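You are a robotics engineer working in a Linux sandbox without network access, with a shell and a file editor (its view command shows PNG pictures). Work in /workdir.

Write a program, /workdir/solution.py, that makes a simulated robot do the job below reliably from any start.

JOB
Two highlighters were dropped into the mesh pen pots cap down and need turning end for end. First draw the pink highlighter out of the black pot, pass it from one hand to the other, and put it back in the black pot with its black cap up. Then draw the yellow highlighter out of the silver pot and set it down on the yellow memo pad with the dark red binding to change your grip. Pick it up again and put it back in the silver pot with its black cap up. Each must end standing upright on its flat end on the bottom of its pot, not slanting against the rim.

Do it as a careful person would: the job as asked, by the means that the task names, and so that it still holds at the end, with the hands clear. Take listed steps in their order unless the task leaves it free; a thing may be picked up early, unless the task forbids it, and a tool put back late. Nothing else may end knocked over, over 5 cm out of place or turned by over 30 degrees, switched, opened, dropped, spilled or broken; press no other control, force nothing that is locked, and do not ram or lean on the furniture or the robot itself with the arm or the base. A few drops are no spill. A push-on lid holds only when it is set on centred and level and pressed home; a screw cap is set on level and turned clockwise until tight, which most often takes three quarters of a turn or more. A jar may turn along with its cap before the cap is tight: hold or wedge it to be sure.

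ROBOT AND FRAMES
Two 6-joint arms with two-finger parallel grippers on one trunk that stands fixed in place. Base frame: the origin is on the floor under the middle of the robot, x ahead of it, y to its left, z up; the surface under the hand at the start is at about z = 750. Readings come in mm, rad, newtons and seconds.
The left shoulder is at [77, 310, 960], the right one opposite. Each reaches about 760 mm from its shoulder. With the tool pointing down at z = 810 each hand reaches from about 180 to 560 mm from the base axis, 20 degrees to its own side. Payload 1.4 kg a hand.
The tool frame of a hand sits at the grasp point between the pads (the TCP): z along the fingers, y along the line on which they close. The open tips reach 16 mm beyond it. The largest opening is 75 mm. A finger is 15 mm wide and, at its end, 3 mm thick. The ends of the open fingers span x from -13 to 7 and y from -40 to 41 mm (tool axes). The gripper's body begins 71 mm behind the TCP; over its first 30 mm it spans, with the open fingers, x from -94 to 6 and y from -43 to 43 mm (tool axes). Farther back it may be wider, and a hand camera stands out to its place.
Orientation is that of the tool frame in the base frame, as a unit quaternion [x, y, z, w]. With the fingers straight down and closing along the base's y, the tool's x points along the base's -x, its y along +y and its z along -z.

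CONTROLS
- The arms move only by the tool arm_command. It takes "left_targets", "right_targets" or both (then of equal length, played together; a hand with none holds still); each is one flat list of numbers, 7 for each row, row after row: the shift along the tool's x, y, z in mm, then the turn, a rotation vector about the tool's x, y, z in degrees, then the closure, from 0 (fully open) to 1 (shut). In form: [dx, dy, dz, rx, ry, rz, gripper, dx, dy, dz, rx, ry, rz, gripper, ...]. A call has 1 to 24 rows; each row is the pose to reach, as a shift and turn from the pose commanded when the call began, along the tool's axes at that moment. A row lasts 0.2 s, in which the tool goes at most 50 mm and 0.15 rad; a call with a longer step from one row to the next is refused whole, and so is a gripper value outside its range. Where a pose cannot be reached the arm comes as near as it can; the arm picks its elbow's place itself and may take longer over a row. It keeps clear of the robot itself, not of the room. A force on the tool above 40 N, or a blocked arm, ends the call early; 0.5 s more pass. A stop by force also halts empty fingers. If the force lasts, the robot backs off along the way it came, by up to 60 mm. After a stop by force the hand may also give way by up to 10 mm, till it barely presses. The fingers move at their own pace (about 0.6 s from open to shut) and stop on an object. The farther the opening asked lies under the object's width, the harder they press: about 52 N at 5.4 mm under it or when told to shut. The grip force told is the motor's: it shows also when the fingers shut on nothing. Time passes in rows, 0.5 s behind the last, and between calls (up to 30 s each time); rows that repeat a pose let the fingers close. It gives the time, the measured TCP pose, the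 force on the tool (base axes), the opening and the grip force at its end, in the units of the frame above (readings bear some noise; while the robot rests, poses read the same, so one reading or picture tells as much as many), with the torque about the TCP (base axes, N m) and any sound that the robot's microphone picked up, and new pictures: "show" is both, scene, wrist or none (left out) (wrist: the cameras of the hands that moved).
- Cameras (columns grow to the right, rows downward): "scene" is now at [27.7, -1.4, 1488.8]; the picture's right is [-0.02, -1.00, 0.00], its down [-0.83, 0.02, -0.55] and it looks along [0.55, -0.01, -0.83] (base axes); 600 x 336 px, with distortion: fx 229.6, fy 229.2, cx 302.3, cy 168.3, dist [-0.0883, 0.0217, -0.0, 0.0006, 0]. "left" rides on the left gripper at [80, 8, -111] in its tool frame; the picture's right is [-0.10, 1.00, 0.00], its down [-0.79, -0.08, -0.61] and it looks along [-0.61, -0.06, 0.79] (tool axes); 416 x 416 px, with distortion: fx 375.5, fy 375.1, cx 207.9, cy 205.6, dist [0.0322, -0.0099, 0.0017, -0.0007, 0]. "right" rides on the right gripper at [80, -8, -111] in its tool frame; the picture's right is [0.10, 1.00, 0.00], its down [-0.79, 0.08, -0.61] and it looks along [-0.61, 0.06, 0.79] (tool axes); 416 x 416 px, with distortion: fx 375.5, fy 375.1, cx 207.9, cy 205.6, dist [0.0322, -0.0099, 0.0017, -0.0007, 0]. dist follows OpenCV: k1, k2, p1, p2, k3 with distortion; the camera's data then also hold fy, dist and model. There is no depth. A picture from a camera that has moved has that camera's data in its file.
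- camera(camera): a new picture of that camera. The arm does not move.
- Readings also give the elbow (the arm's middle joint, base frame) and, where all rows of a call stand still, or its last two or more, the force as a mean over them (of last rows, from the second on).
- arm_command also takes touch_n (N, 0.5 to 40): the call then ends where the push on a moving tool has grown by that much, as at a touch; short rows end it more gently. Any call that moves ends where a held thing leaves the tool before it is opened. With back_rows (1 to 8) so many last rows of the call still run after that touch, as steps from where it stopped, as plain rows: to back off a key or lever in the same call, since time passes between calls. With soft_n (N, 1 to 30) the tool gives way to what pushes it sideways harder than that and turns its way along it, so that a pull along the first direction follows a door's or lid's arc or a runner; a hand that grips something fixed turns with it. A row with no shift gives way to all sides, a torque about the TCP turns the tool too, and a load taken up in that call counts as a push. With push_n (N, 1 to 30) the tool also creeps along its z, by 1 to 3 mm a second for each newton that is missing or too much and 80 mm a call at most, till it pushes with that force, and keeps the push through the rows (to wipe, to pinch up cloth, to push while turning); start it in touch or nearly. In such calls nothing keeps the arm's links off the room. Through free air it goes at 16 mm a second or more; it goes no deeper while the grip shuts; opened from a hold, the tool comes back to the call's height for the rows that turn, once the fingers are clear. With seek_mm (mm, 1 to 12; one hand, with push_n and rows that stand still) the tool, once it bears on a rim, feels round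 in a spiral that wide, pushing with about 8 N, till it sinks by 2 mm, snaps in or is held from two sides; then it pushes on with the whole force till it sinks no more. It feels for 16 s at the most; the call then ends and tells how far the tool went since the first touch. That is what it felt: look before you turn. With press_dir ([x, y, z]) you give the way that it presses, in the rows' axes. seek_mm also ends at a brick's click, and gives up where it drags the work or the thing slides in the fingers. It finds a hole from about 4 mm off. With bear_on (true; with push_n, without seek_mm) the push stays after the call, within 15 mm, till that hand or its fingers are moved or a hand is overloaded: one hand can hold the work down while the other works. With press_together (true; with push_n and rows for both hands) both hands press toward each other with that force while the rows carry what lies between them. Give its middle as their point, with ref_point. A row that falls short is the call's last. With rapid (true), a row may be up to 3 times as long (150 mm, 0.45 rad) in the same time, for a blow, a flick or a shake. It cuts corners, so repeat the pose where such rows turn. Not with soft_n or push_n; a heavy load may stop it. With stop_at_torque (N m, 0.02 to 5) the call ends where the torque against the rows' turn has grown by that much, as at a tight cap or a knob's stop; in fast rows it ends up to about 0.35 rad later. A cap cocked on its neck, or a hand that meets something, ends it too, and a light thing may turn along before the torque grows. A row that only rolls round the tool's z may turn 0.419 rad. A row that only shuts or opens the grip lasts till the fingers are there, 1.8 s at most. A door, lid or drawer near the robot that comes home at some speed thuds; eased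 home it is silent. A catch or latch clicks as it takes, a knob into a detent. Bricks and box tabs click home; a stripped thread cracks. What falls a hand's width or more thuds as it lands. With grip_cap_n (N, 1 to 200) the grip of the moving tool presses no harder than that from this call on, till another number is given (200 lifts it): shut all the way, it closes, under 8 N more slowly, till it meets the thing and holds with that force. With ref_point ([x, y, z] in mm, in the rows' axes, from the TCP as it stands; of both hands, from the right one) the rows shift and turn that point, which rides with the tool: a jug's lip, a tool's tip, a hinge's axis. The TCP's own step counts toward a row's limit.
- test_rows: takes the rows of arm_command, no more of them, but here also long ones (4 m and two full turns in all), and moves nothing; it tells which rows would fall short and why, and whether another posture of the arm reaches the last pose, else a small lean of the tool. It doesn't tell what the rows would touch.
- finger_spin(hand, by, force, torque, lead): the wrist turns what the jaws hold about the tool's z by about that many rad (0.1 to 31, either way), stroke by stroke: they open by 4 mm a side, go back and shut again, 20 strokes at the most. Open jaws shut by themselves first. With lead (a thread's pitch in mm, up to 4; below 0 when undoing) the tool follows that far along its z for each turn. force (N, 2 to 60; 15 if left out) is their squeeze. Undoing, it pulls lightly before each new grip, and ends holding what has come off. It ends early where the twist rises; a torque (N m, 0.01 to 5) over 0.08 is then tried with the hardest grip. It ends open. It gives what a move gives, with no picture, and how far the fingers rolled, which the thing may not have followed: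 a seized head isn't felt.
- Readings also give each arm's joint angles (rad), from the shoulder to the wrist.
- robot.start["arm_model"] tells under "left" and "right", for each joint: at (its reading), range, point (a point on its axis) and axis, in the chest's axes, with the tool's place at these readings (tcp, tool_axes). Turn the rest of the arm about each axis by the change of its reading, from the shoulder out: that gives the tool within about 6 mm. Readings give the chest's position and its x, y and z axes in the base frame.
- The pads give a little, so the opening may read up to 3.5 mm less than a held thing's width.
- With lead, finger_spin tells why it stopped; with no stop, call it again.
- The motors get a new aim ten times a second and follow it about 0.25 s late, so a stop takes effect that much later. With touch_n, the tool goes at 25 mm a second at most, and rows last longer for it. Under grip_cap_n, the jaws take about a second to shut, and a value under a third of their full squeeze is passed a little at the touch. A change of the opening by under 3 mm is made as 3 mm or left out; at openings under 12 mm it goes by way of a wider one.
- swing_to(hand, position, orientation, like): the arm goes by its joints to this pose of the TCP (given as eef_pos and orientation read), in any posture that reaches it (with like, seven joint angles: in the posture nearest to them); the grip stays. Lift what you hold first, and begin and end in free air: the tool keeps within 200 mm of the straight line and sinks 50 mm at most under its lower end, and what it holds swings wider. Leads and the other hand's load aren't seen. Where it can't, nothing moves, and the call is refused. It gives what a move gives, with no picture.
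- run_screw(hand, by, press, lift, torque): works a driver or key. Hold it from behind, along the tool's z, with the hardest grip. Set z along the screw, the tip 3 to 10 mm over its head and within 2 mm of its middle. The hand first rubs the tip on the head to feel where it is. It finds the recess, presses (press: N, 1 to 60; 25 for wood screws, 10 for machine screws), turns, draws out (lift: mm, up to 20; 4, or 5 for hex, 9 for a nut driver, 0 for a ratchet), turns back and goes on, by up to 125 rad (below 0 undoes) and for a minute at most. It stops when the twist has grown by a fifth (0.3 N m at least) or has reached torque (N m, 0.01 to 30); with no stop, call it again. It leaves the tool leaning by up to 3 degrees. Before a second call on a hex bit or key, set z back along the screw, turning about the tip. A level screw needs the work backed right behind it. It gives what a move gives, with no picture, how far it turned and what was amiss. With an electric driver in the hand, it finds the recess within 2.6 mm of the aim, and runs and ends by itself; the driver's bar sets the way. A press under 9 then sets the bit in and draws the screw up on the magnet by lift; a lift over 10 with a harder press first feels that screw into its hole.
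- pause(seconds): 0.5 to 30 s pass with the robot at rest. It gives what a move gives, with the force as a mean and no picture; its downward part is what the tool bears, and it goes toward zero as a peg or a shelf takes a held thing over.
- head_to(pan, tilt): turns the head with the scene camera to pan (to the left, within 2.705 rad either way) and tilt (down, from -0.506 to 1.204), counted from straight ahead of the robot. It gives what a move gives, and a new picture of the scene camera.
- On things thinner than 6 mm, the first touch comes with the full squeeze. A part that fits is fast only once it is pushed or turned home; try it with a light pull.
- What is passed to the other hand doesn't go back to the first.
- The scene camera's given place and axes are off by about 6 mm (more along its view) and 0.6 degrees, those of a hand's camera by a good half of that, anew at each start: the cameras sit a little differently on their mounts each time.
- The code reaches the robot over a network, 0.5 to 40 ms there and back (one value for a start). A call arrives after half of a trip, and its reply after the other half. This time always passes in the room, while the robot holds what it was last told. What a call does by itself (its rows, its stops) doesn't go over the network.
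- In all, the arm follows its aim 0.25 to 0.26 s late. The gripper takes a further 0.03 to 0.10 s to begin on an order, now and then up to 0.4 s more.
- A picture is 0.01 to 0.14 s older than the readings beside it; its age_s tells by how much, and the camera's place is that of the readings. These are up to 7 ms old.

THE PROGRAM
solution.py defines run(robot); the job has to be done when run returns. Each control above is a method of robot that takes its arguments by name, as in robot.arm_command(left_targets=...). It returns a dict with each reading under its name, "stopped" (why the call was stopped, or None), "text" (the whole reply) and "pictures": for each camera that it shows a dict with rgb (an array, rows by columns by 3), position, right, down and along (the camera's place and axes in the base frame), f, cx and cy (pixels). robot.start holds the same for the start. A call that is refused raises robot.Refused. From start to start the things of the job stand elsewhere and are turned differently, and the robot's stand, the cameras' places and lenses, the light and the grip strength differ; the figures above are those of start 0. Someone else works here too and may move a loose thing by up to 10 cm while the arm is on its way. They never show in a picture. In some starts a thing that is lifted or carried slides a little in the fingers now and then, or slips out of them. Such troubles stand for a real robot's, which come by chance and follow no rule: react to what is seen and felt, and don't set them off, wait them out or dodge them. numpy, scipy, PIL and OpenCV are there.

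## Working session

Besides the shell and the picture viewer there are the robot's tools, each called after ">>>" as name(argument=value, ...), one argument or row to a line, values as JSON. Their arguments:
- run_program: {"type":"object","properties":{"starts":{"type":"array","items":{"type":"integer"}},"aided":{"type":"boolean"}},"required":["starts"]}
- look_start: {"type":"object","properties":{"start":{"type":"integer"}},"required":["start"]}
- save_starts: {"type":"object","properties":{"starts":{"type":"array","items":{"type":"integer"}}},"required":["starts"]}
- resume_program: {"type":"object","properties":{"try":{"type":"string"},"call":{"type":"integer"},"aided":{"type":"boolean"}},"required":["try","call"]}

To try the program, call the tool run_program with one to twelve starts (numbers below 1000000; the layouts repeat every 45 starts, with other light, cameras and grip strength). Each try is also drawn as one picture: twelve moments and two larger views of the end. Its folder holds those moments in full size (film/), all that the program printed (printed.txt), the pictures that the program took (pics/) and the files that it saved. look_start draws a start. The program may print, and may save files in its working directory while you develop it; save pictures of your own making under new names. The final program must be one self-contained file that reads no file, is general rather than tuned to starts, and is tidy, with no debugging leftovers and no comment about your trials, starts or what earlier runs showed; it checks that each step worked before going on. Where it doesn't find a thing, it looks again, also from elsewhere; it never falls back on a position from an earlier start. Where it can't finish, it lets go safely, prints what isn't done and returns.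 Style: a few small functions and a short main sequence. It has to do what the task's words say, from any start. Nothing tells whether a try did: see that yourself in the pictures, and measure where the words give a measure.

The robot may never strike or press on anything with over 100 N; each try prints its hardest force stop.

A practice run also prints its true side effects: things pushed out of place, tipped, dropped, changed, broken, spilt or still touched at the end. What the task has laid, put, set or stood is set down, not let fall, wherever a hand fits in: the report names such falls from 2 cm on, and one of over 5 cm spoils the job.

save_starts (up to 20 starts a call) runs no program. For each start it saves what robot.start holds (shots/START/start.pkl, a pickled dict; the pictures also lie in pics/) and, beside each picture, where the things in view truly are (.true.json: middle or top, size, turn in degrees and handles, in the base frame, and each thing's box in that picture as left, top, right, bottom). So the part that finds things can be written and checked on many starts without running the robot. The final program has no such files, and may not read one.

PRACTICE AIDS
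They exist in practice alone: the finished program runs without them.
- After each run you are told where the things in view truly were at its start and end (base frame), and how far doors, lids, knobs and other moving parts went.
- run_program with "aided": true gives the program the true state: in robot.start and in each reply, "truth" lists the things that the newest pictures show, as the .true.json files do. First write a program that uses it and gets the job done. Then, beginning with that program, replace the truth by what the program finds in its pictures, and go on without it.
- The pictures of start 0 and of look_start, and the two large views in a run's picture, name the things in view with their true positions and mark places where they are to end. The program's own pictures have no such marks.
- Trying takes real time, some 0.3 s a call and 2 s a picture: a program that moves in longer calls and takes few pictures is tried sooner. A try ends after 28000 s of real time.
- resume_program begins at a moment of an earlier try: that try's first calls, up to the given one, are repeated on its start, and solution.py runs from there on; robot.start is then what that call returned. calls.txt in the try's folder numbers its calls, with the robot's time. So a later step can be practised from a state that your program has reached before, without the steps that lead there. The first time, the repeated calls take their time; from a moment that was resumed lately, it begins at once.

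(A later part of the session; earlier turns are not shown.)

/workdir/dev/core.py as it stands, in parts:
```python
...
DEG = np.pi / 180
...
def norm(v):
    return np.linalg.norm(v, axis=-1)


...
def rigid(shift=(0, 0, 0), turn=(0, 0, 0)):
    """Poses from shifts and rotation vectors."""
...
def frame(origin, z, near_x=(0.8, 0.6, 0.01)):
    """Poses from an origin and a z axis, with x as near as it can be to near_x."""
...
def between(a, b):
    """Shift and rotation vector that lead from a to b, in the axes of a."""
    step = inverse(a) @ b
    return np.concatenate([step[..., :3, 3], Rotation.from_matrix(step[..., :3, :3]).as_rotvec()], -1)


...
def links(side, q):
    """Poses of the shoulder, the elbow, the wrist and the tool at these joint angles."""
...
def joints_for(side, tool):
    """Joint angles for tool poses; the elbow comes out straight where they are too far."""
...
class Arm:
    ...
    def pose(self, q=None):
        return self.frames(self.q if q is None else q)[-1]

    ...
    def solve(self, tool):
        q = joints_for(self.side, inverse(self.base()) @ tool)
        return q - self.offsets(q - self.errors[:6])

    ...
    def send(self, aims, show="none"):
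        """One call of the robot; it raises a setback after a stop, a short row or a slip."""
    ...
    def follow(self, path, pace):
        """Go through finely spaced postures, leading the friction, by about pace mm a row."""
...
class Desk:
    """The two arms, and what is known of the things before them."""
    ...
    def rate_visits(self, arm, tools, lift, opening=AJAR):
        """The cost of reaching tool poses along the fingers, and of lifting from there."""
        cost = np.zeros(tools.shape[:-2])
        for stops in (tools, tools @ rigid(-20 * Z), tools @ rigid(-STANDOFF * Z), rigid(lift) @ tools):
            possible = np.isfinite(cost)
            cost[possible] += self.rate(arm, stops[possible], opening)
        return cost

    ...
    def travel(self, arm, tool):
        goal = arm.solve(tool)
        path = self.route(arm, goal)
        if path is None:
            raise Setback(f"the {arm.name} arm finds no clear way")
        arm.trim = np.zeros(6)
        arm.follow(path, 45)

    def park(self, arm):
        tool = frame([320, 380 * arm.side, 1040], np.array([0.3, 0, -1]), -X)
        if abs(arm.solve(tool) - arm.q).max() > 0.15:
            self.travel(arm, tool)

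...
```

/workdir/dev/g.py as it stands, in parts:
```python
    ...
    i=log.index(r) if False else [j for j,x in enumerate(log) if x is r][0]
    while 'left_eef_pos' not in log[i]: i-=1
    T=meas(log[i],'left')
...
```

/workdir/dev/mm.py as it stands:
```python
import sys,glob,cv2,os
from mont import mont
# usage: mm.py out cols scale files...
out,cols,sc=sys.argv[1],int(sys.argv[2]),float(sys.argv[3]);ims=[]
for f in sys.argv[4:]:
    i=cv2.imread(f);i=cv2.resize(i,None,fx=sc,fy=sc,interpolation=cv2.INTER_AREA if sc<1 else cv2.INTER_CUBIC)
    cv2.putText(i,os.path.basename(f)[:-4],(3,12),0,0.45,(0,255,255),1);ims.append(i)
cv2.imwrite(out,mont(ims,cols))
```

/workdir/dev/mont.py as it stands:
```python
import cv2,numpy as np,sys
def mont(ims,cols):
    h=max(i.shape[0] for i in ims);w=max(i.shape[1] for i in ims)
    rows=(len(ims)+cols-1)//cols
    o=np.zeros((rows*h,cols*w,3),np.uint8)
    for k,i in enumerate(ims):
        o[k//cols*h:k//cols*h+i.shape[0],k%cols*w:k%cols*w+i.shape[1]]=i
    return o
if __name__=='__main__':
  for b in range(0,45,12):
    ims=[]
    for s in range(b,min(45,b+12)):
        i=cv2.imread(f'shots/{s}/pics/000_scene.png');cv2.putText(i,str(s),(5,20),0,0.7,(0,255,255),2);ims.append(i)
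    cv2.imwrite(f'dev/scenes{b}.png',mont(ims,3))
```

View /workdir/runs/011_start1/film.png

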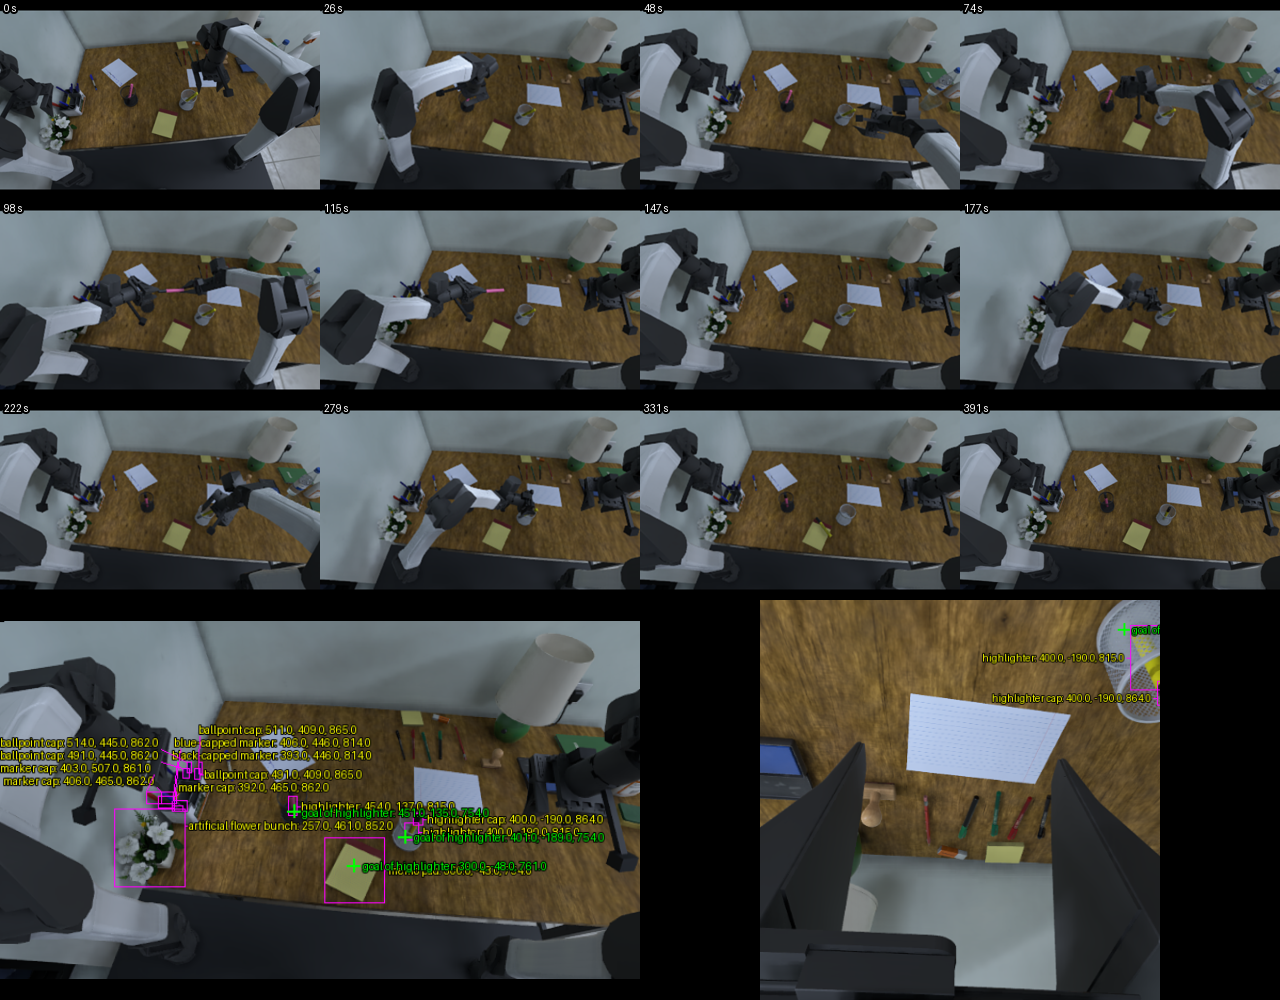

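```bash
cd /workdir; ls runs/011_start1; sed -n '/CAL/,$p' runs/011_start1/trace.txt | grep -v match | cut -c1-190 | head -150
```

```text
calls.txt
film
film.png
log.pkl
ov
pics
printed.txt
solution.py
trace.txt
[30 58s] CAL left [ 0.1  0.4  0.2  0.5  0.8  1.3 -0.5] [ 0.7 -1.4  0.2] [-0.1 -0.   0.3 -0.3  0. ] right [ 0.5  0.3  0.8 -1.6  1.4  0.1 -0.2] [-0.7  1.4 -0.4] [-0.7 -0.8 -0.  -0.2  0.2] {'pa
[30 58s] TURN_OVER pink
[30 58s] LOCATE pink
[33 65s]  fit 14 black pot share 0.66 moved [-1.5  0.7 -0.8  0.2  0.1 -0.5] [453.5 135.7 749.2]
[35 69s]  fit 15 black pot share 0.73 moved [-1.5  1.4 -0.4  0.5  0.1  0.1] [453.5 136.4 749.6]
[35 69s]  fit 16 pink share 0.79 moved [2.5 1.8 1.  0.5 0.3 0. ] mid[460.5 130.6 810. ] ax[-38.3  32.6 -86.4] tilt 149.8
[35 69s] PICK pink
[35 69s]  plan grip the pink pen 0.7 [1, 28, 28]
[36 71s] CLOSE_ON right alpha 60.0 skew 0.0 end [-7.7  0.  -1. ] flat mid[460.5 130.6 810. ] ax[-38.3  32.6 -86.4] tilt 149.8
[38 75s]  fit 18 pink share 0.42 moved [ 2.1 -1.7  1.4  0.1 -0.1 -0.1] mid[467.4 136.8 809.9] ax[-38.3  32.5 -86.5] tilt 149.9
[39 77s]  glide right miss [ 0.7 -0.2  1.1  0.   0.1  0. ] tol 3 at [473.2  94.5 874.8]
[40 78s]  fit 19 pink share 0.30 moved [ 0.  -2.9  0.  -0.  -0.   0.1] mid[467.6 138.7 809.8] ax[-38.2  32.5 -86.5] tilt 149.9
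[42 80s]  glide right miss [ 0.7 -0.6  0.   0.1  0.1  0. ] tol 1 at [487.1 118.2 859.5]
[43 81s]  fit 20 pink share 0.28 moved [ 2.9  1.7  1.4  0.2 -0.2 -0.3] mid[464.1 133.8 810. ] ax[-38.2  32.1 -86.7] tilt 150.1
[46 84s]  glide right miss [-0.7  0.5  0.5  0.1 -0.2 -0.1] tol 1 at [483.7 113.5 859.7]
[47 85s]  grip right 0.0 gap 13.7
[48 87s]  glide right miss [-2.1  1.4 -0.4 -0.1 -0.4 -0.1] tol 10 at [501.5  98.7 972.8]
[48 87s] HAND_OVER right pink
[48 87s]  plan pass the pen 7.7 [0]
[49 91s] CLOSE_ON left alpha 20.0 skew 0.0 end [-3.4  0.  -8.2] cap mid[421.5   4.2 966.8] ax[-39.2  87.2  29.4] tilt 72.9
[52 96s]  fit 21 pink share 0.43 moved [ 4.3 -0.1 -1.2 -0.8 -2.3 -0. ] mid[421.7   0.9 967.3] ax[-37.7  87.7  29.8] tilt 72.6
[52 96s]  held right alpha 60.2 skew 0.8 end [-7.1 -0.1 -5.1] flat
[53 98s]  glide left miss [ 0.6 -2.5  0.3  0.5  0.4  0.5] tol 3 at [380.4  69.7 992.9]
[55 99s]  fit 23 pink share 0.47 moved [ 0.4  0.1  2.8 -0.2 -0.5  0. ] mid[422.1   0.9 967.3] ax[-37.1  88.1  29.3] tilt 73.0
[55 99s]  held right alpha 59.7 skew 1.0 end [-6.9  0.6 -5.8] flat
[59 103s]  glide left miss [-0.3 -0.4 -0.1  0.1  0.  -0. ] tol 1 at [401.2  49.5 983.5]
[61 105s]  fit 25 pink share 0.52 moved [-0.1 -0.1  2.5  0.2 -0.1 -0. ] mid[422.1   0.5 966.8] ax[-37.4  88.1  29. ] tilt 73.2
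[61 105s]  held right alpha 59.6 skew 0.8 end [-7.4  0.5 -5.9] flat
[64 108s]  glide left miss [ 0.   0.5  0.3 -0.1 -0.   0.3] tol 1 at [401.   49.1 982.9]
[65 109s]  grip left 0.0 gap 13.7
[66 110s]  grip right 50.0 gap 50.4
[67 112s]  glide right miss [ 1.7  2.9 -1.7 -0.4 -0.  -0.4] tol 10 at [ 437.6 -107.4  994.4]
[68 115s] PUT left pink black pot
[68 115s]  plan set the pink pen down 0.4 [0, 34]
[68 115s]  plan set the pink pen down 0.2 [0]
[71 122s]  fit 27 black pot share 0.88 moved [-0.8 -6.8  3.1  0.8 -0.5  1.6] [454.2 138.2 753.1]
[73 124s]  fit 28 pink share 0.78 moved [-0.4 -0.7  2.9 -0.3 -0.6  0. ] mid[453.1 139.5 932.2] ax[ -0.6   0.6 100. ] tilt 0.5
[73 124s]  held left alpha 19.4 skew -0.3 end [ -2.8  -0.  -11.5] cap
[73 124s]  plan set the pink pen down 0.3 [0]
[74 125s]  glide left miss [-1.5 -1.  -0.  -0.2 -0.   0.1] tol 3 at [455.5 137.  982.7]
[74 125s]  plan set the pink pen down 0.3 [0]
[76 128s]  glide left miss [-0.1 -0.5 -0.4 -0.   0.   0. ] tol 1.5 at [455.5 137.  877.7]
[78 129s]  fit 30 pink share 0.54 moved [ 0.5 -0.3  2.8  0.2 -0.2  0. ] mid[454.7 137.2 824.6] ax[ -0.4  -0.1 100. ] tilt 0.2
[78 129s]  held left alpha 19.2 skew -0.2 end [ -2.9  -0.2 -11.3] cap
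[78 129s]  plan set the pink pen down 0.3 [0]
[78 129s]  plan set the pink pen down 0.3 [0]
[79 131s]  glide left miss [ 0.  -0.9  0.2 -0.1  0.1 -0. ] tol 1 at [455.4 137.2 870.9]
[80 133s]  grip left 55.0 gap 54.9
[81 134s]  glide left miss [-1.9  0.3 -2.1 -0.1 -0.2 -0.2] tol 10 at [432.3 146.3 941.9]
[81 134s] LOCATE pink
[84 139s]  fit 32 black pot share 0.70 moved [ 1.2  0.9 -0.3  0.2 -0.1 -0. ] [451.2 135.9 749.7]
[86 143s]  fit 33 black pot share 0.54 moved [-1.9  1.7 -0.1  0.5  0.4  0.2] [448.1 136.7 749.9]
[86 143s]  fit 34 pink share 0.53 moved [ 3.  -3.9 -1.6  0.2  0.2 -3.9] mid[451.7 138.9 816.7] ax[  0.3  -0.3 100. ] tilt 0.2
[86 143s] PRINT pink True
[86 143s] TURN_OVER yellow
[86 143s] LOCATE yellow
[89 151s]  fit 36 silver pot share 0.60 moved [-2.5 -0.6  0.5 -0.6 -0.2  0. ] [ 402.5 -180.6  750.5]
[91 154s]  fit 37 silver pot share 0.64 moved [ 0.5 -0.8 -0.8 -0.4  0.3 -0.1] [ 400.5 -180.8  749.2]
[91 154s]  fit 38 yellow share 0.89 moved [-1.6  1.8  0.5 -2.1  2.7  5.6] mid[ 401.2 -189.1  808.9] ax[ -0.3  50.9 -86.1] tilt 149.4
[91 154s] PICK yellow
[91 154s]  plan grip the yellow pen 9.8 [0, 42, 0]
[92 159s] CLOSE_ON left alpha 105.0 skew 0.0 end [-8.7  0.  13.6] flat mid[ 401.2 -189.1  808.9] ax[ -0.3  50.9 -86.1] tilt 149.4
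[94 164s]  fit 40 yellow share 0.05 moved [ 0.7 -0.6  0.3  0.  -0.  -0. ] mid[ 400.5 -180.3  808.9] ax[ -0.3  50.9 -86.1] tilt 149.4
[95 165s]  glide left miss [-0.5 -0.1  1.1  0.3 -0.   0.1] tol 3 at [ 400.6 -168.7  867.6]
[96 166s]  fit 41 yellow share 0.11 moved [ 3.7 -3.3  1.9  0.1 -0.1 -0.1] mid[ 397.2 -178.3  809.1] ax[ -0.4  50.7 -86.2] tilt 149.5
[99 170s]  glide left miss [ 0.7  0.2 -0.1 -0.1  0.1 -0. ] tol 1 at [ 397.4 -195.5  859.7]
[100 170s]  fit 42 yellow share 0.03 moved [-0.   0.1 -0.   0.   0.  -0. ] mid[ 401.3 -168.3  809.1] ax[ -0.4  50.7 -86.2] tilt 149.5
[103 173s]  glide left miss [-0.3  0.6 -0.6  0.  -0.1  0.3] tol 1 at [ 401.5 -185.5  859.7]
[104 175s]  grip left 0.0 gap 0.0
[104 175s] PRINT yellow pen: the left hand missed the pen
[104 175s] RECOVER
[105 176s]  grip left 26 gap 26.0
[106 177s]  glide left miss [ 2.4  0.5 -1.4  0.2  0.1 -0.2] tol 10 at [ 400.5 -134.   879.7]
[106 177s] LOCATE yellow
[109 185s]  fit 43 silver pot share 0.62 moved [ 0.5  1.2 -0.6 -0.6  0.1  0.2] [ 400.5 -183.8  749.4]
[111 188s]  fit 44 silver pot share 0.56 moved [ 1.8  1.1  0.4 -0.2  0.1 -0. ] [ 401.8 -183.9  750.4]
[111 188s]  fit 45 yellow share 0.80 moved [1.8 5.1 2.3 0.3 0.1 4.9] mid[ 405.7 -191.5  807.5] ax[ -0.1  52.1 -85.3] tilt 148.6
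[111 188s] PICK yellow
[111 188s]  plan grip the yellow pen 10.2 [0, 42, 0]
[112 194s] CLOSE_ON left alpha 105.0 skew 0.0 end [-8.7  0.  13.6] flat mid[ 405.7 -191.5  807.5] ax[ -0.1  52.1 -85.3] tilt 148.6
[114 198s]  fit 47 yellow share 0.06 moved [-0.8 -3.  -0.4 -0.1  0.   0.2] mid[ 400.8 -182.3  807.5] ax[  0.2  52.2 -85.3] tilt 148.6
[115 200s]  glide left miss [-0.4  1.5  0.6  0.  -0.   0.1] tol 3 at [ 400.8 -171.5  866.4]
[116 201s]  fit 48 yellow share 0.11 moved [ 2.9  2.   1.6  0.4 -0.1 -0.6] mid[ 398.4 -169.1  807.6] ax[ -0.5  52.  -85.4] tilt 148.6
[122 207s]  glide left miss [ 0.1 -1.5  0.2  0.3  0.1 -0.1] tol 1 at [ 398.7 -187.   858. ]
[123 207s]  fit 49 yellow share 0.01 moved [-0.1  1.6 -0.   0.5  0.  -0.7] mid[ 403.5 -167.1  807.6] ax[ -1.3  52.  -85.4] tilt 148.6
[126 211s]  glide left miss [ 0.3  0.1 -0.1 -0.1  0.1  0.1] tol 1 at [ 404.2 -185.1  858. ]
[127 212s]  grip left 0.0 gap 0.0
[127 212s] PRINT yellow pen: the left hand missed the pen
[127 212s] RECOVER
[128 214s]  grip left 26 gap 26.0
[129 215s]  glide left miss [-2.9 -0.1 -0.9 -0.1 -0.3  0.2] tol 10 at [ 403.5 -138.4  881.6]
[129 215s] LOCATE yellow
[132 222s]  fit 50 silver pot share 0.57 moved [ 1.5 -2.4  0.  -0.1 -0.2  0.1] [ 401.5 -182.4  750. ]
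[134 226s]  fit 51 silver pot share 0.65 moved [ 0.1  1.1 -0.3 -0.5  0.3  0. ] [ 400.1 -183.9  749.7]
[134 226s]  fit 52 yellow share 0.72 moved [0.7 2.6 2.1 0.2 0.2 7.6] mid[ 402.7 -189.9  808.5] ax[  0.2  52.1 -85.4] tilt 148.6
[134 226s] PICK yellow
[134 226s]  plan grip the yellow pen 10.0 [0, 42, 0]
[135 231s] CLOSE_ON left alpha 105.0 skew 0.0 end [-8.7  0.  13.6] flat mid[ 402.7 -189.9  808.5] ax[  0.2  52.1 -85.4] tilt 148.6
[137 236s]  fit 54 yellow share 0.05 moved [-0.5 -3.2 -0.3  0.1  0.  -0.1] mid[ 401.5 -180.4  808.5] ax[  0.   52.1 -85.4] tilt 148.6
[138 238s]  glide left miss [-1.1  1.5  1.5 -0.1 -0.   0. ] tol 3 at [ 401.6 -169.6  867.3]
[139 238s]  fit 55 yellow share 0.07 moved [-1.2 -2.  -0.6 -0.2  0.   0.3] mid[ 403.7 -171.7  808.4] ax[  0.4  52.2 -85.3] tilt 148.6
[145 245s]  glide left miss [-3.1  1.4  0.6 -0.2 -0.4  0.4] tol 1 at [ 403.5 -189.8  858.8]
[146 245s]  fit 56 yellow share 0.04 moved [ 0.1 -1.2  0.  -0.1 -0.   0.1] mid[ 404.6 -175.7  808.4] ax[  0.6  52.2 -85.3] tilt 148.6
[148 247s]  glide left miss [-0.5  0.5  0.7  0.  -0.2  0.1] tol 1 at [ 404.4 -193.7  858.8]
[149 248s]  grip left 0.0 gap 0.0
[149 248s] PRINT yellow pen: the left hand missed the pen
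[149 248s] RECOVER
[150 250s]  grip left 26 gap 26.0
[151 252s]  glide left miss [-4.3  1.1 -3.9 -0.3 -0.6  0.2] tol 10 at [ 404.  -135.   879.1]
[151 252s] LOCATE yellow
[154 261s]  fit 57 silver pot share 0.67 moved [-2.6  2.8 -0.3 -0.4  0.1  0.1] [ 402.4 -192.2  749.7]
[156 265s]  fit 58 silver pot share 0.59 moved [ 0.8  0.6  1.4 -0.2 -0.5 -0. ] [ 405.8 -194.4  751.4]
[156 265s]  fit 59 yellow share 0.63 moved [ 3.   3.2  1.9  1.7 -0.   5.4] mid[ 405.4 -198.6  809.8] ax[  1.8  53.6 -84.4] tilt 147.5
[156 265s] PICK yellow
[156 265s]  plan grip the yellow pen 9.9 [0, 42, 0]
[157 269s] CLOSE_ON left alpha 105.0 skew 0.0 end [-8.7  0.  13.6] flat mid[ 405.4 -198.6  809.8] ax[  1.8  53.6 -84.4] tilt 147.5
[159 274s]  fit 61 yellow share 0.18 moved [ 1.6  1.8  0.8 -0.1 -0.1  0.2] mid[ 401.4 -187.   810. ] ax[  2.1  53.5 -84.5] tilt 147.6
[160 275s]  glide left miss [ 1.5  0.7  1.3 -0.1  0.1 -0.4] tol 3 at [ 401.7 -177.2  869. ]
[161 276s]  fit 62 yellow share 0.17 moved [ 0.   1.3 -0.   0.1 -0.  -0.1] mid[ 400.6 -191.   810. ] ax[  2.   53.5 -84.5] tilt 147.7
[167 282s]  glide left miss [ 0.5 -1.7  0.8  0.   0.  -0.3] tol 1 at [ 399.9 -209.8  860.1]
[168 283s]  fit 63 yellow share 0.04 moved [-0.1  1.6 -0.1 -0.3  0.   0.4] mid[ 402.5 -193.2  810. ] ax[  2.5  53.5 -84.5] tilt 147.6
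[172 287s]  glide left miss [ 0.8  0.   0.   0.   0.1 -0.3] tol 1 at [ 401.5 -212.   860.1]
[173 288s]  grip left 0.0 gap 13.2
[175 291s]  glide left miss [-6.  -0.1  0.  -0.  -0.8  0.8] tol 10 at [ 400.9 -235.6  973.1]
[175 291s] PUT left yellow pad
[175 291s]  plan set the yellow pen down 7.5 [0, 260]
[175 291s]  plan set the yellow pen down 1.4 [0]
[176 295s]  plan get a view 11.8 [3901]
[178 299s]  fit 64 pad share 0.95 moved [13.5  6.3  4.2  1.   2.2 -2.9] [301.3 -59.8 754.2]
[180 301s]  fit 65 yellow share 0.54 moved [-2.8  0.2 -2.1  0.4  4.1 -0. ] mid[335.7 -68.2 833.1] ax[78.3 62.2 -2.4] tilt 91.4
[180 301s]  held left alpha 104.1 skew -0.4 end [-10.7   0.2  15.9] flat
[180 301s]  plan set the yellow pen down 1.3 [0]
[181 302s]  glide left miss [-0.7  0.3 -0.1  0.1  0.1  0.3] tol 3 at [ 298.5 -106.4  848.3]
[181 302s]  plan set the yellow pen down 1.3 [0]
[185 306s]  glide left miss [ 0.3 -0.5 -0.9 -0.1 -0.  -0.1] tol 1.5 at [ 298.5 -106.4  785.3]
[187 308s]  fit 67 yellow share 0.51 moved [ 0.3  0.1 -0.8  0.1 -0.3 -0. ] mid[337.3 -77.  771.5] ax[78.7 61.7 -0.6] tilt 90.3
[187 308s]  held left alpha 103.7 skew -0.4 end [-11.6   0.4  15.8] flat
[187 308s]  plan set the yellow pen down 1.3 [0]
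[187 308s]  plan set the yellow pen down 1.3 [0]
[188 311s]  glide left miss [-0.2 -0.   0.9 -0.  -0.2 -0.1] tol 1 at [ 299.1 -105.8  778.1]
[189 312s]  grip left 21 gap 21.3
[190 313s]  grip left 40.0 gap 40.3
[191 314s]  glide left miss [-0.9  2.  -3.7 -0.6 -0.2  0.2] tol 10 at [313.3 -94.9 851.9]
[191 314s] LOCATE yellow
[196 327s]  fit 69 yellow share 0.80 moved [-1.1 -1.7  1.9  0.5 -0.7 -0.1] mid[339.4 -76.1 763.7] ax[78.8 61.6 -1.2] tilt 90.7
[196 327s] PICK yellow
[196 327s]  plan grip the yellow pen 3.7 [0, 35, 18]
[197 331s] CLOSE_ON left alpha 75.0 skew 0.0 end [-11.6   0.    7.6] cap mid[339.4 -76.1 765.5] ax[78.8 61.6  0. ] tilt 90.0
[199 335s]  fit 71 yellow share 0.28 moved [-0.   1.6 -3.4  0.4 -0.  -0. ] mid[335.3 -77.  765.5] ax[78.3 62.2 -0. ] tilt 90.0
[200 337s]  glide left miss [ 0.6 -1.7  2.2  0.1  0.2 -0.1] tol 3 at [384.5 -37.9 804.8]
```

```bash
cd /workdir/dev; R=../runs/011_start1/ov; python3 mm.py z.png 5 0.4 $R/0{18,19,20,21,23,25,28,29,30,31,38,39,40,41,42,61,62,63,71,72}.jpg; sed -n '/CAL/,$p' ../runs/011_start1/trace.txt | grep -v match | cut -c1-190 | sed -n '151,200p' | grep -v plan
```

```text
[201 338s]  fit 72 yellow share 0.35 moved [-0.   0.2 -1.8 -0.8 -0.   0. ] mid[334.6 -77.  765.5] ax[79.2 61.1 -0. ] tilt 90.0
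[207 344s]  glide left miss [ 0.   1.2 -0.8 -0.4  0.2  0. ] tol 1 at [378.2 -43.4 775.8]
[208 345s]  fit 73 yellow share 0.39 moved [-0.   3.5 -1.7  0.3 -0.  -0. ] mid[335.1 -76.5 765.4] ax[78.8 61.5 -0.1] tilt 90.0
[214 351s]  glide left miss [-0.6  1.4  1.  -0.3  0.  -0.2] tol 1 at [378.5 -42.7 775.8]
[215 352s]  grip left 0.0 gap 13.7
[216 354s]  glide left miss [-0.5 -1.4 -4.5  0.5 -0.3  0. ] tol 10 at [378.1 -44.4 891. ]
[216 354s] PUT left yellow silver pot
[219 361s]  fit 74 silver pot share 0.67 moved [-1.3 -0.5  1.3 -0.  -0.   0.1] [ 403.7 -190.5  751.3]
[221 362s]  fit 75 yellow share 0.51 moved [0.2 5.3 0.5 1.7 1.3 0.1] mid[ 405.1 -193.9  928.3] ax[-2.3 -3.3 99.9] tilt 2.3
[221 362s]  held left alpha 76.3 skew 1.7 end [-12.8  -1.5  10.6] cap
[223 364s]  glide left miss [ 1.2  1.1 -0.5 -0.1  0.2 -0. ] tol 3 at [ 402.2 -177.4  984.5]
[226 368s]  glide left miss [-0.3 -0.2  0.4 -0.  -0.   0.1] tol 1.5 at [ 402.2 -177.4  879.5]
[228 370s]  fit 77 yellow share 0.28 moved [-4.4  3.6 -3.6  0.2  2.2  0.3] mid[ 403.9 -190.8  818.8] ax[ -0.3   0.5 100. ] tilt 0.3
[228 370s]  held left alpha 76.0 skew 1.9 end [-6.7 -1.1 12.4] cap
[230 372s]  glide left miss [ 0.1 -0.7 -0.   0.1  0.1  0. ] tol 1 at [ 402.  -177.2  878.9]
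[231 374s]  grip left 55.0 gap 55.4
[232 376s]  glide left miss [-1.2 -1.1  0.2 -0.   0.   0.2] tol 10 at [ 390.5 -105.4  896.9]
[232 376s] LOCATE yellow
[235 382s]  fit 79 silver pot share 0.65 moved [ 1.8 -0.2 -0.4  0.   0.2  0.1] [ 401.8 -190.2  749.6]
[237 388s]  fit 80 yellow share 0.52 moved [-0.5  6.1 -3.   0.1  0.1 -7.6] mid[ 401.6 -191.1  815.3] ax[  0.1  -0.1 100. ] tilt 0.1
[237 388s] PRINT yellow True
[238 391s] cpu 25.502168495000003
```

View /workdir/dev/z.png

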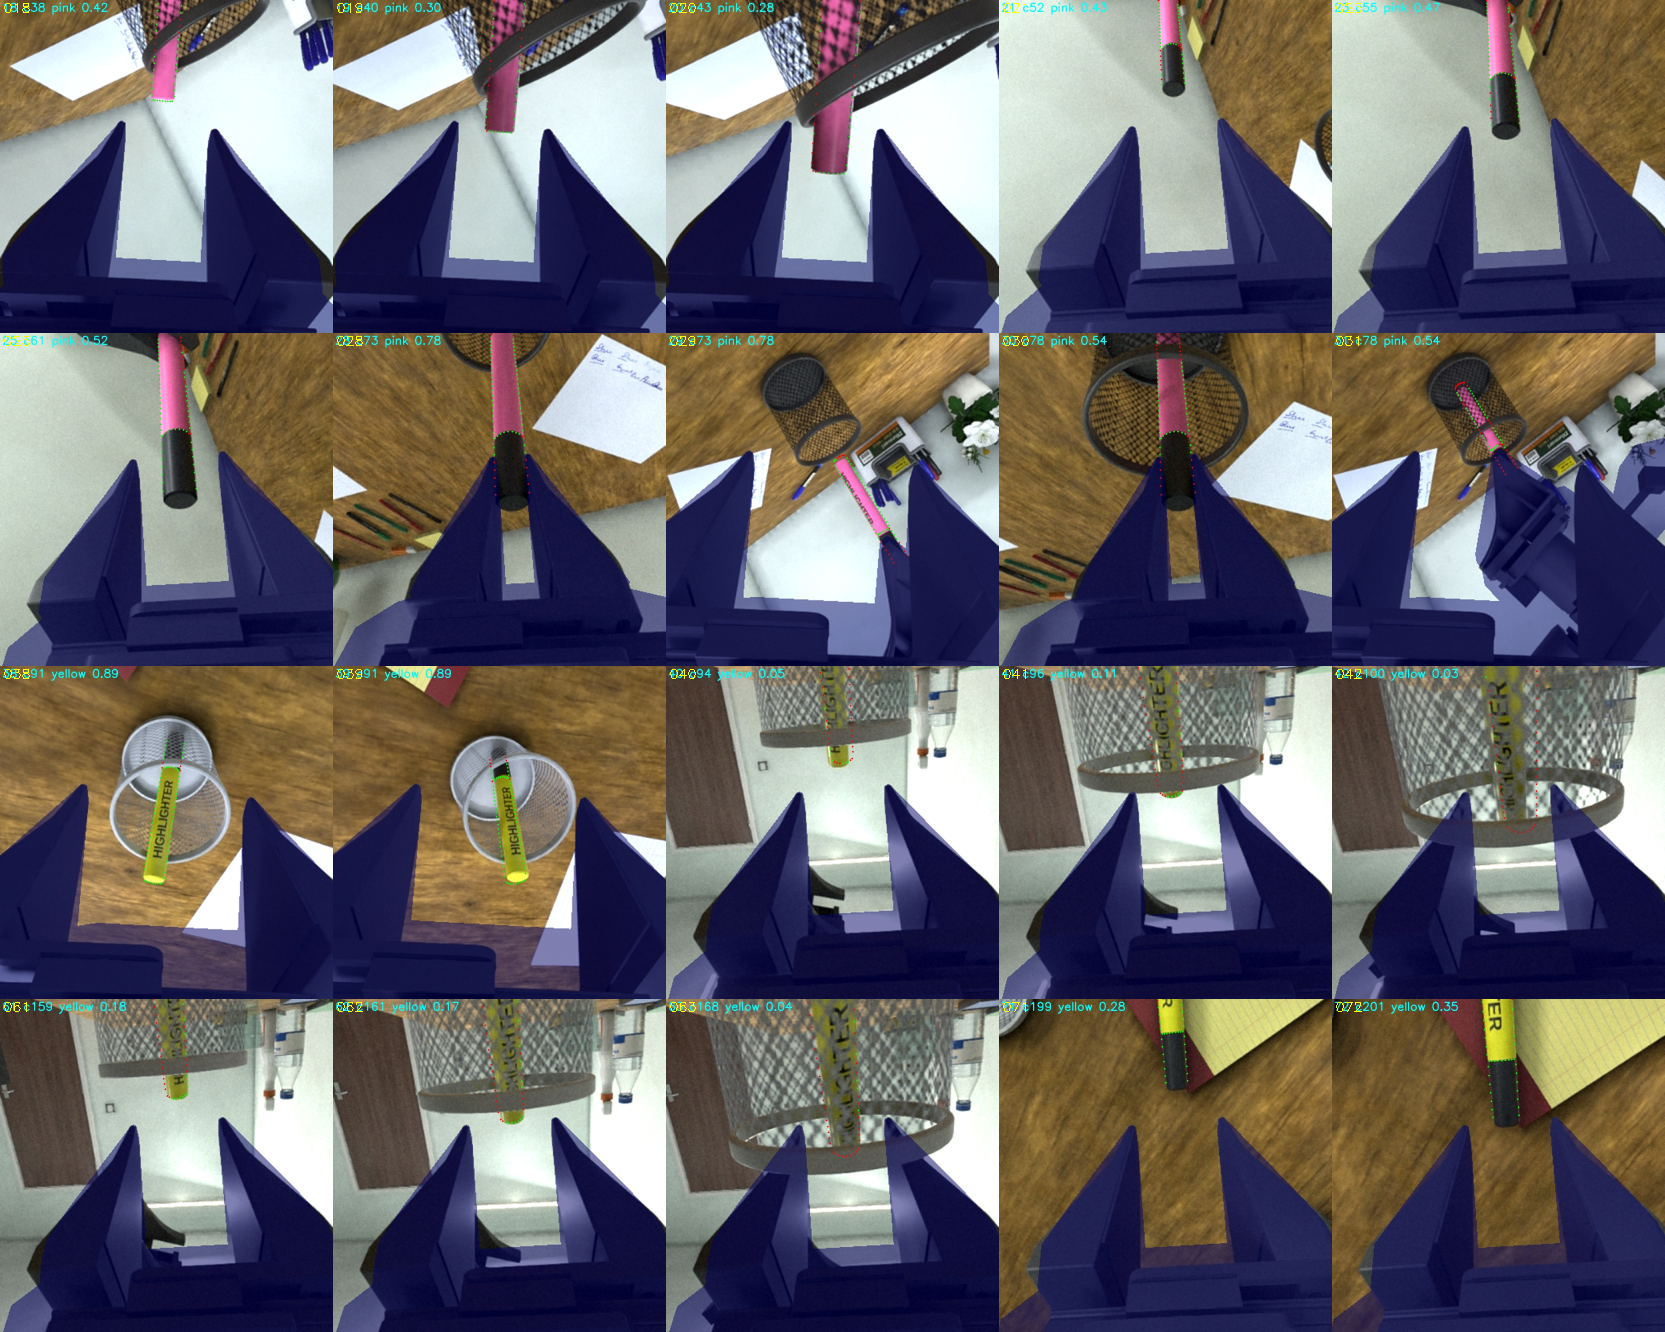

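```bash
cd /workdir/dev; cat > t7.py <<'E'
import pickle,sys,numpy as np
from core import *
np.set_printoptions(precision=2,suppress=True,linewidth=200)
LOG,CASES=pickle.load(open('../runs/011_start1/log.pkl','rb'))
print(LOG[5][2].keys())
print(LOG[116][2]['text'][:900])
for rng in ((116,122),(139,145),(201,207),(208,214)):
    print()
    for i in range(*rng):
        n,k,r=LOG[i];rows=np.reshape(k['left_targets'],(-1,7))
        q=np.delete(r['left_joint angles'],2);q0=np.delete(LOG[i-1][2]['left_joint angles'],2)
        T0=links(1,q0)[-1];T1=T0@rigid(rows[-1,:3],rows[-1,3:6]*DEG)
        print(i,len(rows),'cmd dq',(joints_for(1,T1)-q0)/DEG,'got',(q-q0)/DEG,'tcp',np.subtract(r['left_eef_pos'],LOG[i-1][2]['left_eef_pos']))
E
python3 t7.py
```

```text
dict_keys(['stopped', 'text', 't', 'left_eef_pos', 'left_orientation', 'left_force', 'left_moment', 'left_finger_gap', 'left_grasp_force', 'left_joint angles', 'left_elbow', 'right_eef_pos', 'right_orientation', 'right_force', 'right_moment', 'right_finger_gap', 'right_grasp_force', 'right_joint angles', 'right_elbow', "left joints allow a turn about the tool's z of", 'chest position', 'chest axes', 'head pan, tilt'])
t: 202.0
left_eef_pos: [397.6, -185.7, 862.4]
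left_orientation: [0.574, 0.554, -0.422, 0.43]
left_force: [-3.7, 5.4, 2.1]
left_moment: [0.01, 0.0, -0.04]
left_finger_gap: 40.0
left_grasp_force: 0.0
left_joint angles: [0.785, 0.827, 0.0, 1.672, -0.545, 0.815, -0.298]
left_elbow: [212.2, 148.0, 1138.9]
right_eef_pos: [317.1, -376.8, 1038.9]
right_orientation: [0.003, 0.991, 0.021, 0.135]
right_force: [-1.2, 2.5, -2.3]
right_moment: [-0.05, 0.01, -0.06]
right_finger_gap: 75.0
right_grasp_force: 0.1
right_joint angles: [-0.319, -0.056, 0.0, 1.63, 1.321, 1.447, -0.297]
right_elbow: [65.0, -302.0, 1224.1]
left joints allow a turn about the tool's z of: [1.745, -2.269]
chest position: [-0.0, -0.1, 960.1]
chest axes: [[1.0, 0.0, 0.0], [0.0, 1.0, 0.0], [0.0, 0.0, 1.0]]
head pan, tilt: [0.099, 0.998]

116 3 cmd dq [ 1.52  2.79 -2.75 -0.75  1.47  1.3 ] got [ 1.38  2.58 -2.58 -0.52  1.32  0.74] tcp [ -2.2 -14.1  -8.3]
117 2 cmd dq [ 0.04  0.28 -0.46  0.49  0.03  0.24] got [ 0.    0.4  -0.52  0.    0.11  0.57] tcp [ 1.1 -1.7  0.3]
118 2 cmd dq [ 0.04  0.04 -0.16  0.1  -0.58 -0.61] got [ 0.11  0.11 -0.4   0.   -0.11 -0.11] tcp [ 0.4 -1.5  0.8]
119 2 cmd dq [-0.33 -0.4   0.68  0.09  0.4  -0.03] got [-0.17  0.    0.    0.23  0.   -0.17] tcp [ 1.4  1.2 -0.5]
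120 2 cmd dq [ 0.37 -0.41  0.09 -0.45  0.2   0.57] got [ 0.17  0.    0.   -0.29  0.29  0.69] tcp [-1.  -1.2  0.7]
121 2 cmd dq [-0.33 -0.28  0.08  0.53 -0.81 -0.84] got [-0.11  0.    0.11  0.    0.   -0.52] tcp [0.9 0.6 0. ]

139 4 cmd dq [ 1.61  3.8  -4.89  0.57  1.43  0.57] got [ 1.49  3.84 -4.93  0.06  1.43  0.8 ] tcp [  3.3 -20.5  -7.3]
140 2 cmd dq [ 0.09  0.14 -0.41  0.54  0.08 -0.63] got [ 0.11  0.06 -0.97  1.32  0.17 -0.63] tcp [ 0.8 -1.6  0.8]
141 2 cmd dq [ 0.02  0.12  0.76 -0.65 -0.4   0.75] got [ 0.11  0.23  0.11 -0.4  -0.11  0.74] tcp [-0.9 -0.4 -0.8]
142 2 cmd dq [-0.35 -0.32  0.1  -0.02  0.41 -0.68] got [-0.11  0.    0.    0.11  0.34 -0.52] tcp [ 2.1  1.3 -0.2]
143 2 cmd dq [ 0.3  -0.32  0.1  -0.08 -0.82  0.62] got [ 0.11 -0.11  0.46 -0.52 -0.23  0.69] tcp [-3.3 -0.6 -1.2]
144 2 cmd dq [-0.33  0.64 -0.77  0.62 -0.03 -0.79] got [-0.11  0.11 -0.06  0.69 -0.17 -0.52] tcp [ 0.7  1.9 -2.3]

201 4 cmd dq [ 0.98  2.42  2.23 -4.68 -0.01  0.15] got [ 1.09  2.12  2.75 -5.39 -0.29  0.63] tcp [ -6.1  -7.4 -28.2]
202 2 cmd dq [ 0.03  0.48 -1.19  0.75  0.68 -0.61] got [ 0.11  0.92 -1.15  1.09  0.17 -0.29] tcp [-1.3  0.4 -2.8]
203 2 cmd dq [-0.34 -0.88  0.67 -0.69 -0.68  0.56] got [-0.23  0.    0.   -0.11 -0.06  0.29] tcp [1.7 0.2 0.4]
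204 2 cmd dq [ 0.4  -0.23  0.07 -0.22 -0.03 -0.61] got [ 0.23  0.    0.34 -0.69 -0.11 -0.52] tcp [-0.8 -1.4 -1.3]
205 2 cmd dq [-0.34 -0.06 -0.72  0.59  0.68  0.7 ] got [-0.23  0.   -0.8   0.69  0.11  0.11] tcp [2.6 0.2 3.3]
206 2 cmd dq [ 0.4  -0.07  0.97 -0.63 -0.31  0.13] got [ 0.23 -0.23  0.97 -1.09  0.    0.4 ] tcp [-1.9 -0.9 -3.5]

208 2 cmd dq [-0.42 -0.16 -0.01  0.19 -0.38  0.19] got [-0.23  0.    0.11 -0.11 -0.11  0.11] tcp [1.4 1.4 0.2]
209 2 cmd dq [ 0.33 -0.03 -0.34  0.35  0.37 -0.56] got [ 0.23  0.   -0.52  0.8   0.   -0.23] tcp [-1.5 -1.2  2.1]
210 2 cmd dq [-0.41 -0.02  0.81 -0.52  0.34  0.57] got [-0.29 -0.29  1.09 -0.8   0.11  0.52] tcp [ 0.2  2.7 -2.6]
211 2 cmd dq [ 0.36  1.15 -1.04  0.76 -0.61 -0.74] got [ 0.17  0.11 -0.4   0.57 -0.23 -0.52] tcp [-1.8 -0.5  1.4]
212 2 cmd dq [-0.35  0.08 -0.19  0.02  0.66  0.57] got [-0.17  0.06 -0.46  0.34  0.23  0.11] tcp [2.1 0.6 0.7]
213 2 cmd dq [ 0.36  0.05  0.67 -0.58 -0.61  0.  ] got [ 0.17  0.    0.   -0.4  -0.11  0.  ] tcp [ 0.3 -2.2  0.1]
```

```bash
cd /workdir; cat > solution.py <<'E'
import sys
sys.path.insert(0, '/workdir/dev')
import core
from core import *
def run(robot):
    desk=Desk(robot);arm=desk.arms[0];desk.park(arm.other);F0=np.array([0.15, 0.5, 0.3, 0.2, 0.33, 0.25]) * DEG
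    def glide(tool,pace,tol,fs,lg,tg,n):
        start=arm.pose();steps=np.linspace(0,between(start,tool),30)[1:]
        path=arm.solve(start@rigid(steps[:,:3],steps[:,3:]));arm.follow(path,pace);ms=[]
        for i in range(6):
            miss=between(arm.pose(),tool);ms.append(max(norm(miss[:3]),norm(miss[3:])/(0.6*DEG)))
            if ms[-1]<tol or i==5: break
            e=path[-1]-arm.q;arm.trim=arm.trim+tg*e;arm.lead=np.clip(arm.lead+lg*e,-core.FRICTION,core.FRICTION)
            a=path[-1]+arm.lead+arm.trim;arm.send(list(np.linspace(arm.aim,a,n+1)[1:])+[a])
        return ms
    sets={'A':(1,8,.6,1),'B':(.75,0,.7,1),'C':(.75,3,.6,3),'D':(.75,0,1.,2),'E':(0,0,.9,1),'F':(.75,1.5,.5,1),'G':(.5,2,.6,2)}
    out={k:[] for k in sets};rng=np.random.default_rng(int(abs(robot.start['left_eef_pos'][0])*10))
    for trial in range(5):
        while True:
            tool=frame(rng.uniform([330,-120,930],[520,250,960]),rng.normal(size=3)*.5-Z+.4*X,rng.normal(size=3))
            if np.isfinite(desk.rate_visits(arm,tool[None],10*Z)[0]):break
        d=rng.normal(size=(2,3))*1.5
        for k,p in sets.items():
            core.FRICTION=F0*p[0]
            try:
                if k!='A': desk.travel(arm,rigid([-30,30,40])@tool@rigid(-75*Z))
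                desk.travel(arm,tool@rigid(-75*Z))
                glide(tool@rigid(-30*Z),12,3,*p)
                out[k]+= [glide(tool@rigid(d[0]),12,1,*p),glide(tool@rigid(d[0]+d[1]),12,1,*p)]
            except Setback as e: print(e)
    for k,v in out.items():
        m=np.array([x+[x[-1]]*(6-len(x)) for x in v]);print(k,'iters',np.mean([len(x)-1 for x in v]).round(1),'mean',m.mean(0).round(1),'max',m.max(0).round(1))
E
```

```text
(no output)
```

>>> run_program(
  starts=[1,11],
  aided=true,
)

```text
start 1: the program ran to its end; ended at 499 s after 415 calls; force stops 0; side effects: none; picture: runs/012_start1/film.png
truly, at the start (base frame, mm): highlighter middle [462.0, 130.0, 816.0], turned -132.0 degrees; pen pot top [455.0, 136.0, 754.0], turned -131.0 degrees; highlighter middle [400.0, -188.0, 815.0], turned -169.0 degrees; memo pad middle [300.0, -48.0, 754.0], turned -112.0 degrees; pen pot spare top [400.0, -180.0, 754.0], turned 0.0 degrees; artificial flower bunch middle [257.0, 461.0, 852.0], turned 4.0 degrees; marker cap middle [392.0, 465.0, 862.0], turned 83.0 degrees; marker cap middle [406.0, 465.0, 862.0], turned 90.0 degrees; marker cap middle [403.0, 507.0, 861.0], turned 180.0 degrees; flower pot middle [273.0, 478.0, 781.0], turned 4.0 degrees; black-capped marker middle [393.0, 446.0, 814.0], turned 83.0 degrees; pen pot middle [400.0, -180.0, 799.0], turned 0.0 degrees; blue-capped marker middle [406.0, 446.0, 814.0], turned 90.0 degrees; red-capped marker middle [404.0, 488.0, 814.0], turned 180.0 degrees; highlighter cap middle [400.0, -163.0, 773.0], turned -169.0 degrees; ballpoint cap middle [491.0, 409.0, 865.0], turned 90.0 degrees
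truly, at the end (base frame, mm): pen pot top [455.0, 136.0, 754.0], turned -131.0 degrees; highlighter middle [400.0, -188.0, 815.0], turned -169.0 degrees; memo pad middle [300.0, -48.0, 754.0], turned -112.0 degrees; pen pot middle [455.0, 136.0, 799.0], turned -131.0 degrees; highlighter cap middle [400.0, -163.0, 773.0], turned -169.0 degrees; pen pot middle [400.0, -180.0, 799.0], turned 0.0 degrees; scribbled sheet middle [688.0, 221.0, 750.0], its own corners [[655.0, 97.0, 750.0], [815.0, 232.0, 750.0], [720.0, 345.0, 751.0], [560.0, 210.0, 750.0]], 100% lying open; ballpoint cap middle [491.0, 409.0, 865.0], turned 90.0 degrees; ballpoint cap middle [511.0, 409.0, 865.0], turned 22.0 degrees; ballpoint pen middle [756.0, -191.0, 754.0], turned 98.0 degrees; blue-capped fineliner pen middle [607.0, 378.0, 755.0], turned 114.0 degrees; ruled sheet middle [585.0, -330.0, 750.0], its own corners [[519.0, -220.0, 750.0], [504.0, -430.0, 750.0], [651.0, -440.0, 750.0], [666.0, -230.0, 750.0]], 100% lying open; ballpoint pen middle [491.0, 427.0, 816.0], turned 90.0 degrees; ballpoint pen middle [507.0, 427.0, 816.0], turned 22.0 degrees; ballpoint cap middle [491.0, 445.0, 862.0], turned 89.0 degrees; ballpoint cap middle [514.0, 445.0, 862.0], turned 8.0 degrees
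A iters 2.8 mean [1.6 1.8 1.3 1.  0.9 1. ] max [2.8 3.7 2.5 2.2 1.5 1.8]
B iters 4.2 mean [2.9 2.9 2.4 1.4 1.2 1. ] max [7.8 7.5 5.6 3.  2.4 2.3]
C iters 2.5 mean [1.9 1.3 1.  1.  0.9 0.8] max [3.4 4.4 1.6 1.8 1.7 1.2]
D iters 2.2 mean [3.  1.2 1.  1.3 1.1 1.2] max [6.3 2.6 2.2 4.2 3.4 4.7]
E iters 2.8 mean [3.3 1.8 1.9 1.4 1.1 0.9] max [7.5 4.1 4.2 2.7 2.1 1.3]
F iters 2.4 mean [1.8 1.3 1.3 1.  0.8 0.8] max [3.4 2.5 2.7 1.9 1.3 1.2]
G iters 1.9 mean [2.5 1.6 0.9 0.9 0.9 0.8] max [4.9 3.4 1.4 1.9 1.2 1. ]

start 11: the program ran to its end; ended at 374 s after 311 calls; force stops 0; side effects: none; picture: runs/012_start11/film.png
truly, at the start (base frame, mm): highlighter middle [510.0, 238.0, 816.0], turned 171.0 degrees; pen pot top [511.0, 247.0, 754.0], turned 171.0 degrees; highlighter middle [450.0, -138.0, 815.0], turned -169.0 degrees; memo pad middle [322.0, 98.0, 754.0], turned -120.0 degrees; artificial flower bunch middle [307.0, 511.0, 852.0], turned 4.0 degrees; marker cap middle [442.0, 515.0, 862.0], turned 83.0 degrees; flower pot middle [323.0, 528.0, 781.0], turned 4.0 degrees; marker cap middle [456.0, 515.0, 862.0], turned 90.0 degrees; marker cap middle [453.0, 557.0, 861.0], turned 180.0 degrees; pen pot middle [450.0, -130.0, 799.0], turned 0.0 degrees; highlighter cap middle [450.0, -113.0, 773.0], turned -169.0 degrees; black-capped marker middle [443.0, 496.0, 814.0], turned 83.0 degrees; blue-capped marker middle [456.0, 496.0, 814.0], turned 90.0 degrees; red-capped marker middle [454.0, 538.0, 814.0], turned 180.0 degrees; ballpoint cap middle [541.0, 459.0, 865.0], turned 90.0 degrees; ballpoint cap middle [541.0, 495.0, 862.0], turned 89.0 degrees
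truly, at the end (base frame, mm): highlighter middle [510.0, 238.0, 816.0], turned 171.0 degrees; highlighter middle [450.0, -138.0, 815.0], turned -169.0 degrees; memo pad middle [322.0, 98.0, 754.0], turned -120.0 degrees; pen pot spare top [450.0, -130.0, 754.0], turned 0.0 degrees; pen pot middle [511.0, 247.0, 799.0], turned 171.0 degrees; pen pot middle [450.0, -130.0, 799.0], turned 0.0 degrees; ballpoint cap middle [541.0, 459.0, 865.0], turned 90.0 degrees; ballpoint cap middle [561.0, 459.0, 865.0], turned 22.0 degrees; artificial flower bunch middle [307.0, 511.0, 852.0], turned 4.0 degrees; black-capped marker middle [443.0, 496.0, 814.0], turned 83.0 degrees; blue-capped marker middle [456.0, 496.0, 814.0], turned 90.0 degrees; marker cap middle [442.0, 515.0, 862.0], turned 83.0 degrees; marker cap middle [456.0, 515.0, 862.0], turned 90.0 degrees; ballpoint cap middle [541.0, 495.0, 862.0], turned 89.0 degrees; ruled sheet middle [635.0, -280.0, 750.0], its own corners [[569.0, -170.0, 750.0], [554.0, -380.0, 750.0], [701.0, -390.0, 750.0], [716.0, -180.0, 750.0]], 100% lying open; ballpoint pen middle [541.0, 477.0, 816.0], turned 90.0 degrees
left arm: it fell short
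left arm: it fell short
left arm: it fell short
left arm: it fell short
left arm: it fell short
left arm: it fell short
A iters 2.3 mean [1.7 1.4 1.  0.8 0.9 0.9] max [2.4 2.4 2.2 1.1 2.1 2.7]
B iters 1.8 mean [1.5 0.9 0.9 0.9 0.8 0.9] max [2.3 1.5 1.9 1.9 1.3 1.5]
C iters 1.5 mean [1.7 1.  0.8 0.8 0.8 0.8] max [3.4 2.2 1.5 1.1 1.5 0.9]
D iters 2.4 mean [2.6 1.6 1.3 1.3 1.4 1.3] max [7.6 2.7 2.8 2.2 2.5 2.9]
E iters 2.9 mean [2.5 1.8 1.4 1.1 1.2 1. ] max [4.6 4.  3.  2.2 2.4 1.6]
F iters 1.5 mean [2.3 1.  0.8 0.9 0.8 0.8] max [4.1 2.1 1.1 1.7 1.5 1.6]
G iters 3.1 mean [2.5 1.8 1.4 1.  0.9 0.8] max [3.1 2.9 2.7 1.9 1.9 1.2]
```

```bash
cd /workdir/runs/012_start11; ls; grep -n -i -E "short|reach|clear" calls.txt | head; sed -n '1,3p' calls.txt | cut -c1-300; ls film
```

```text
calls.txt
film
film.png
pics
printed.txt
solution.py
1 2.4 s arm_command
2 5.5 s arm_command
3 7.0 s arm_command
00_0s.png
01_25s.png
02_47s.png
03_65s.png
04_87s.png
05_110s.png
06_138s.png
07_170s.png
08_212s.png
09_250s.png
10_312s.png
11_374s.png
```

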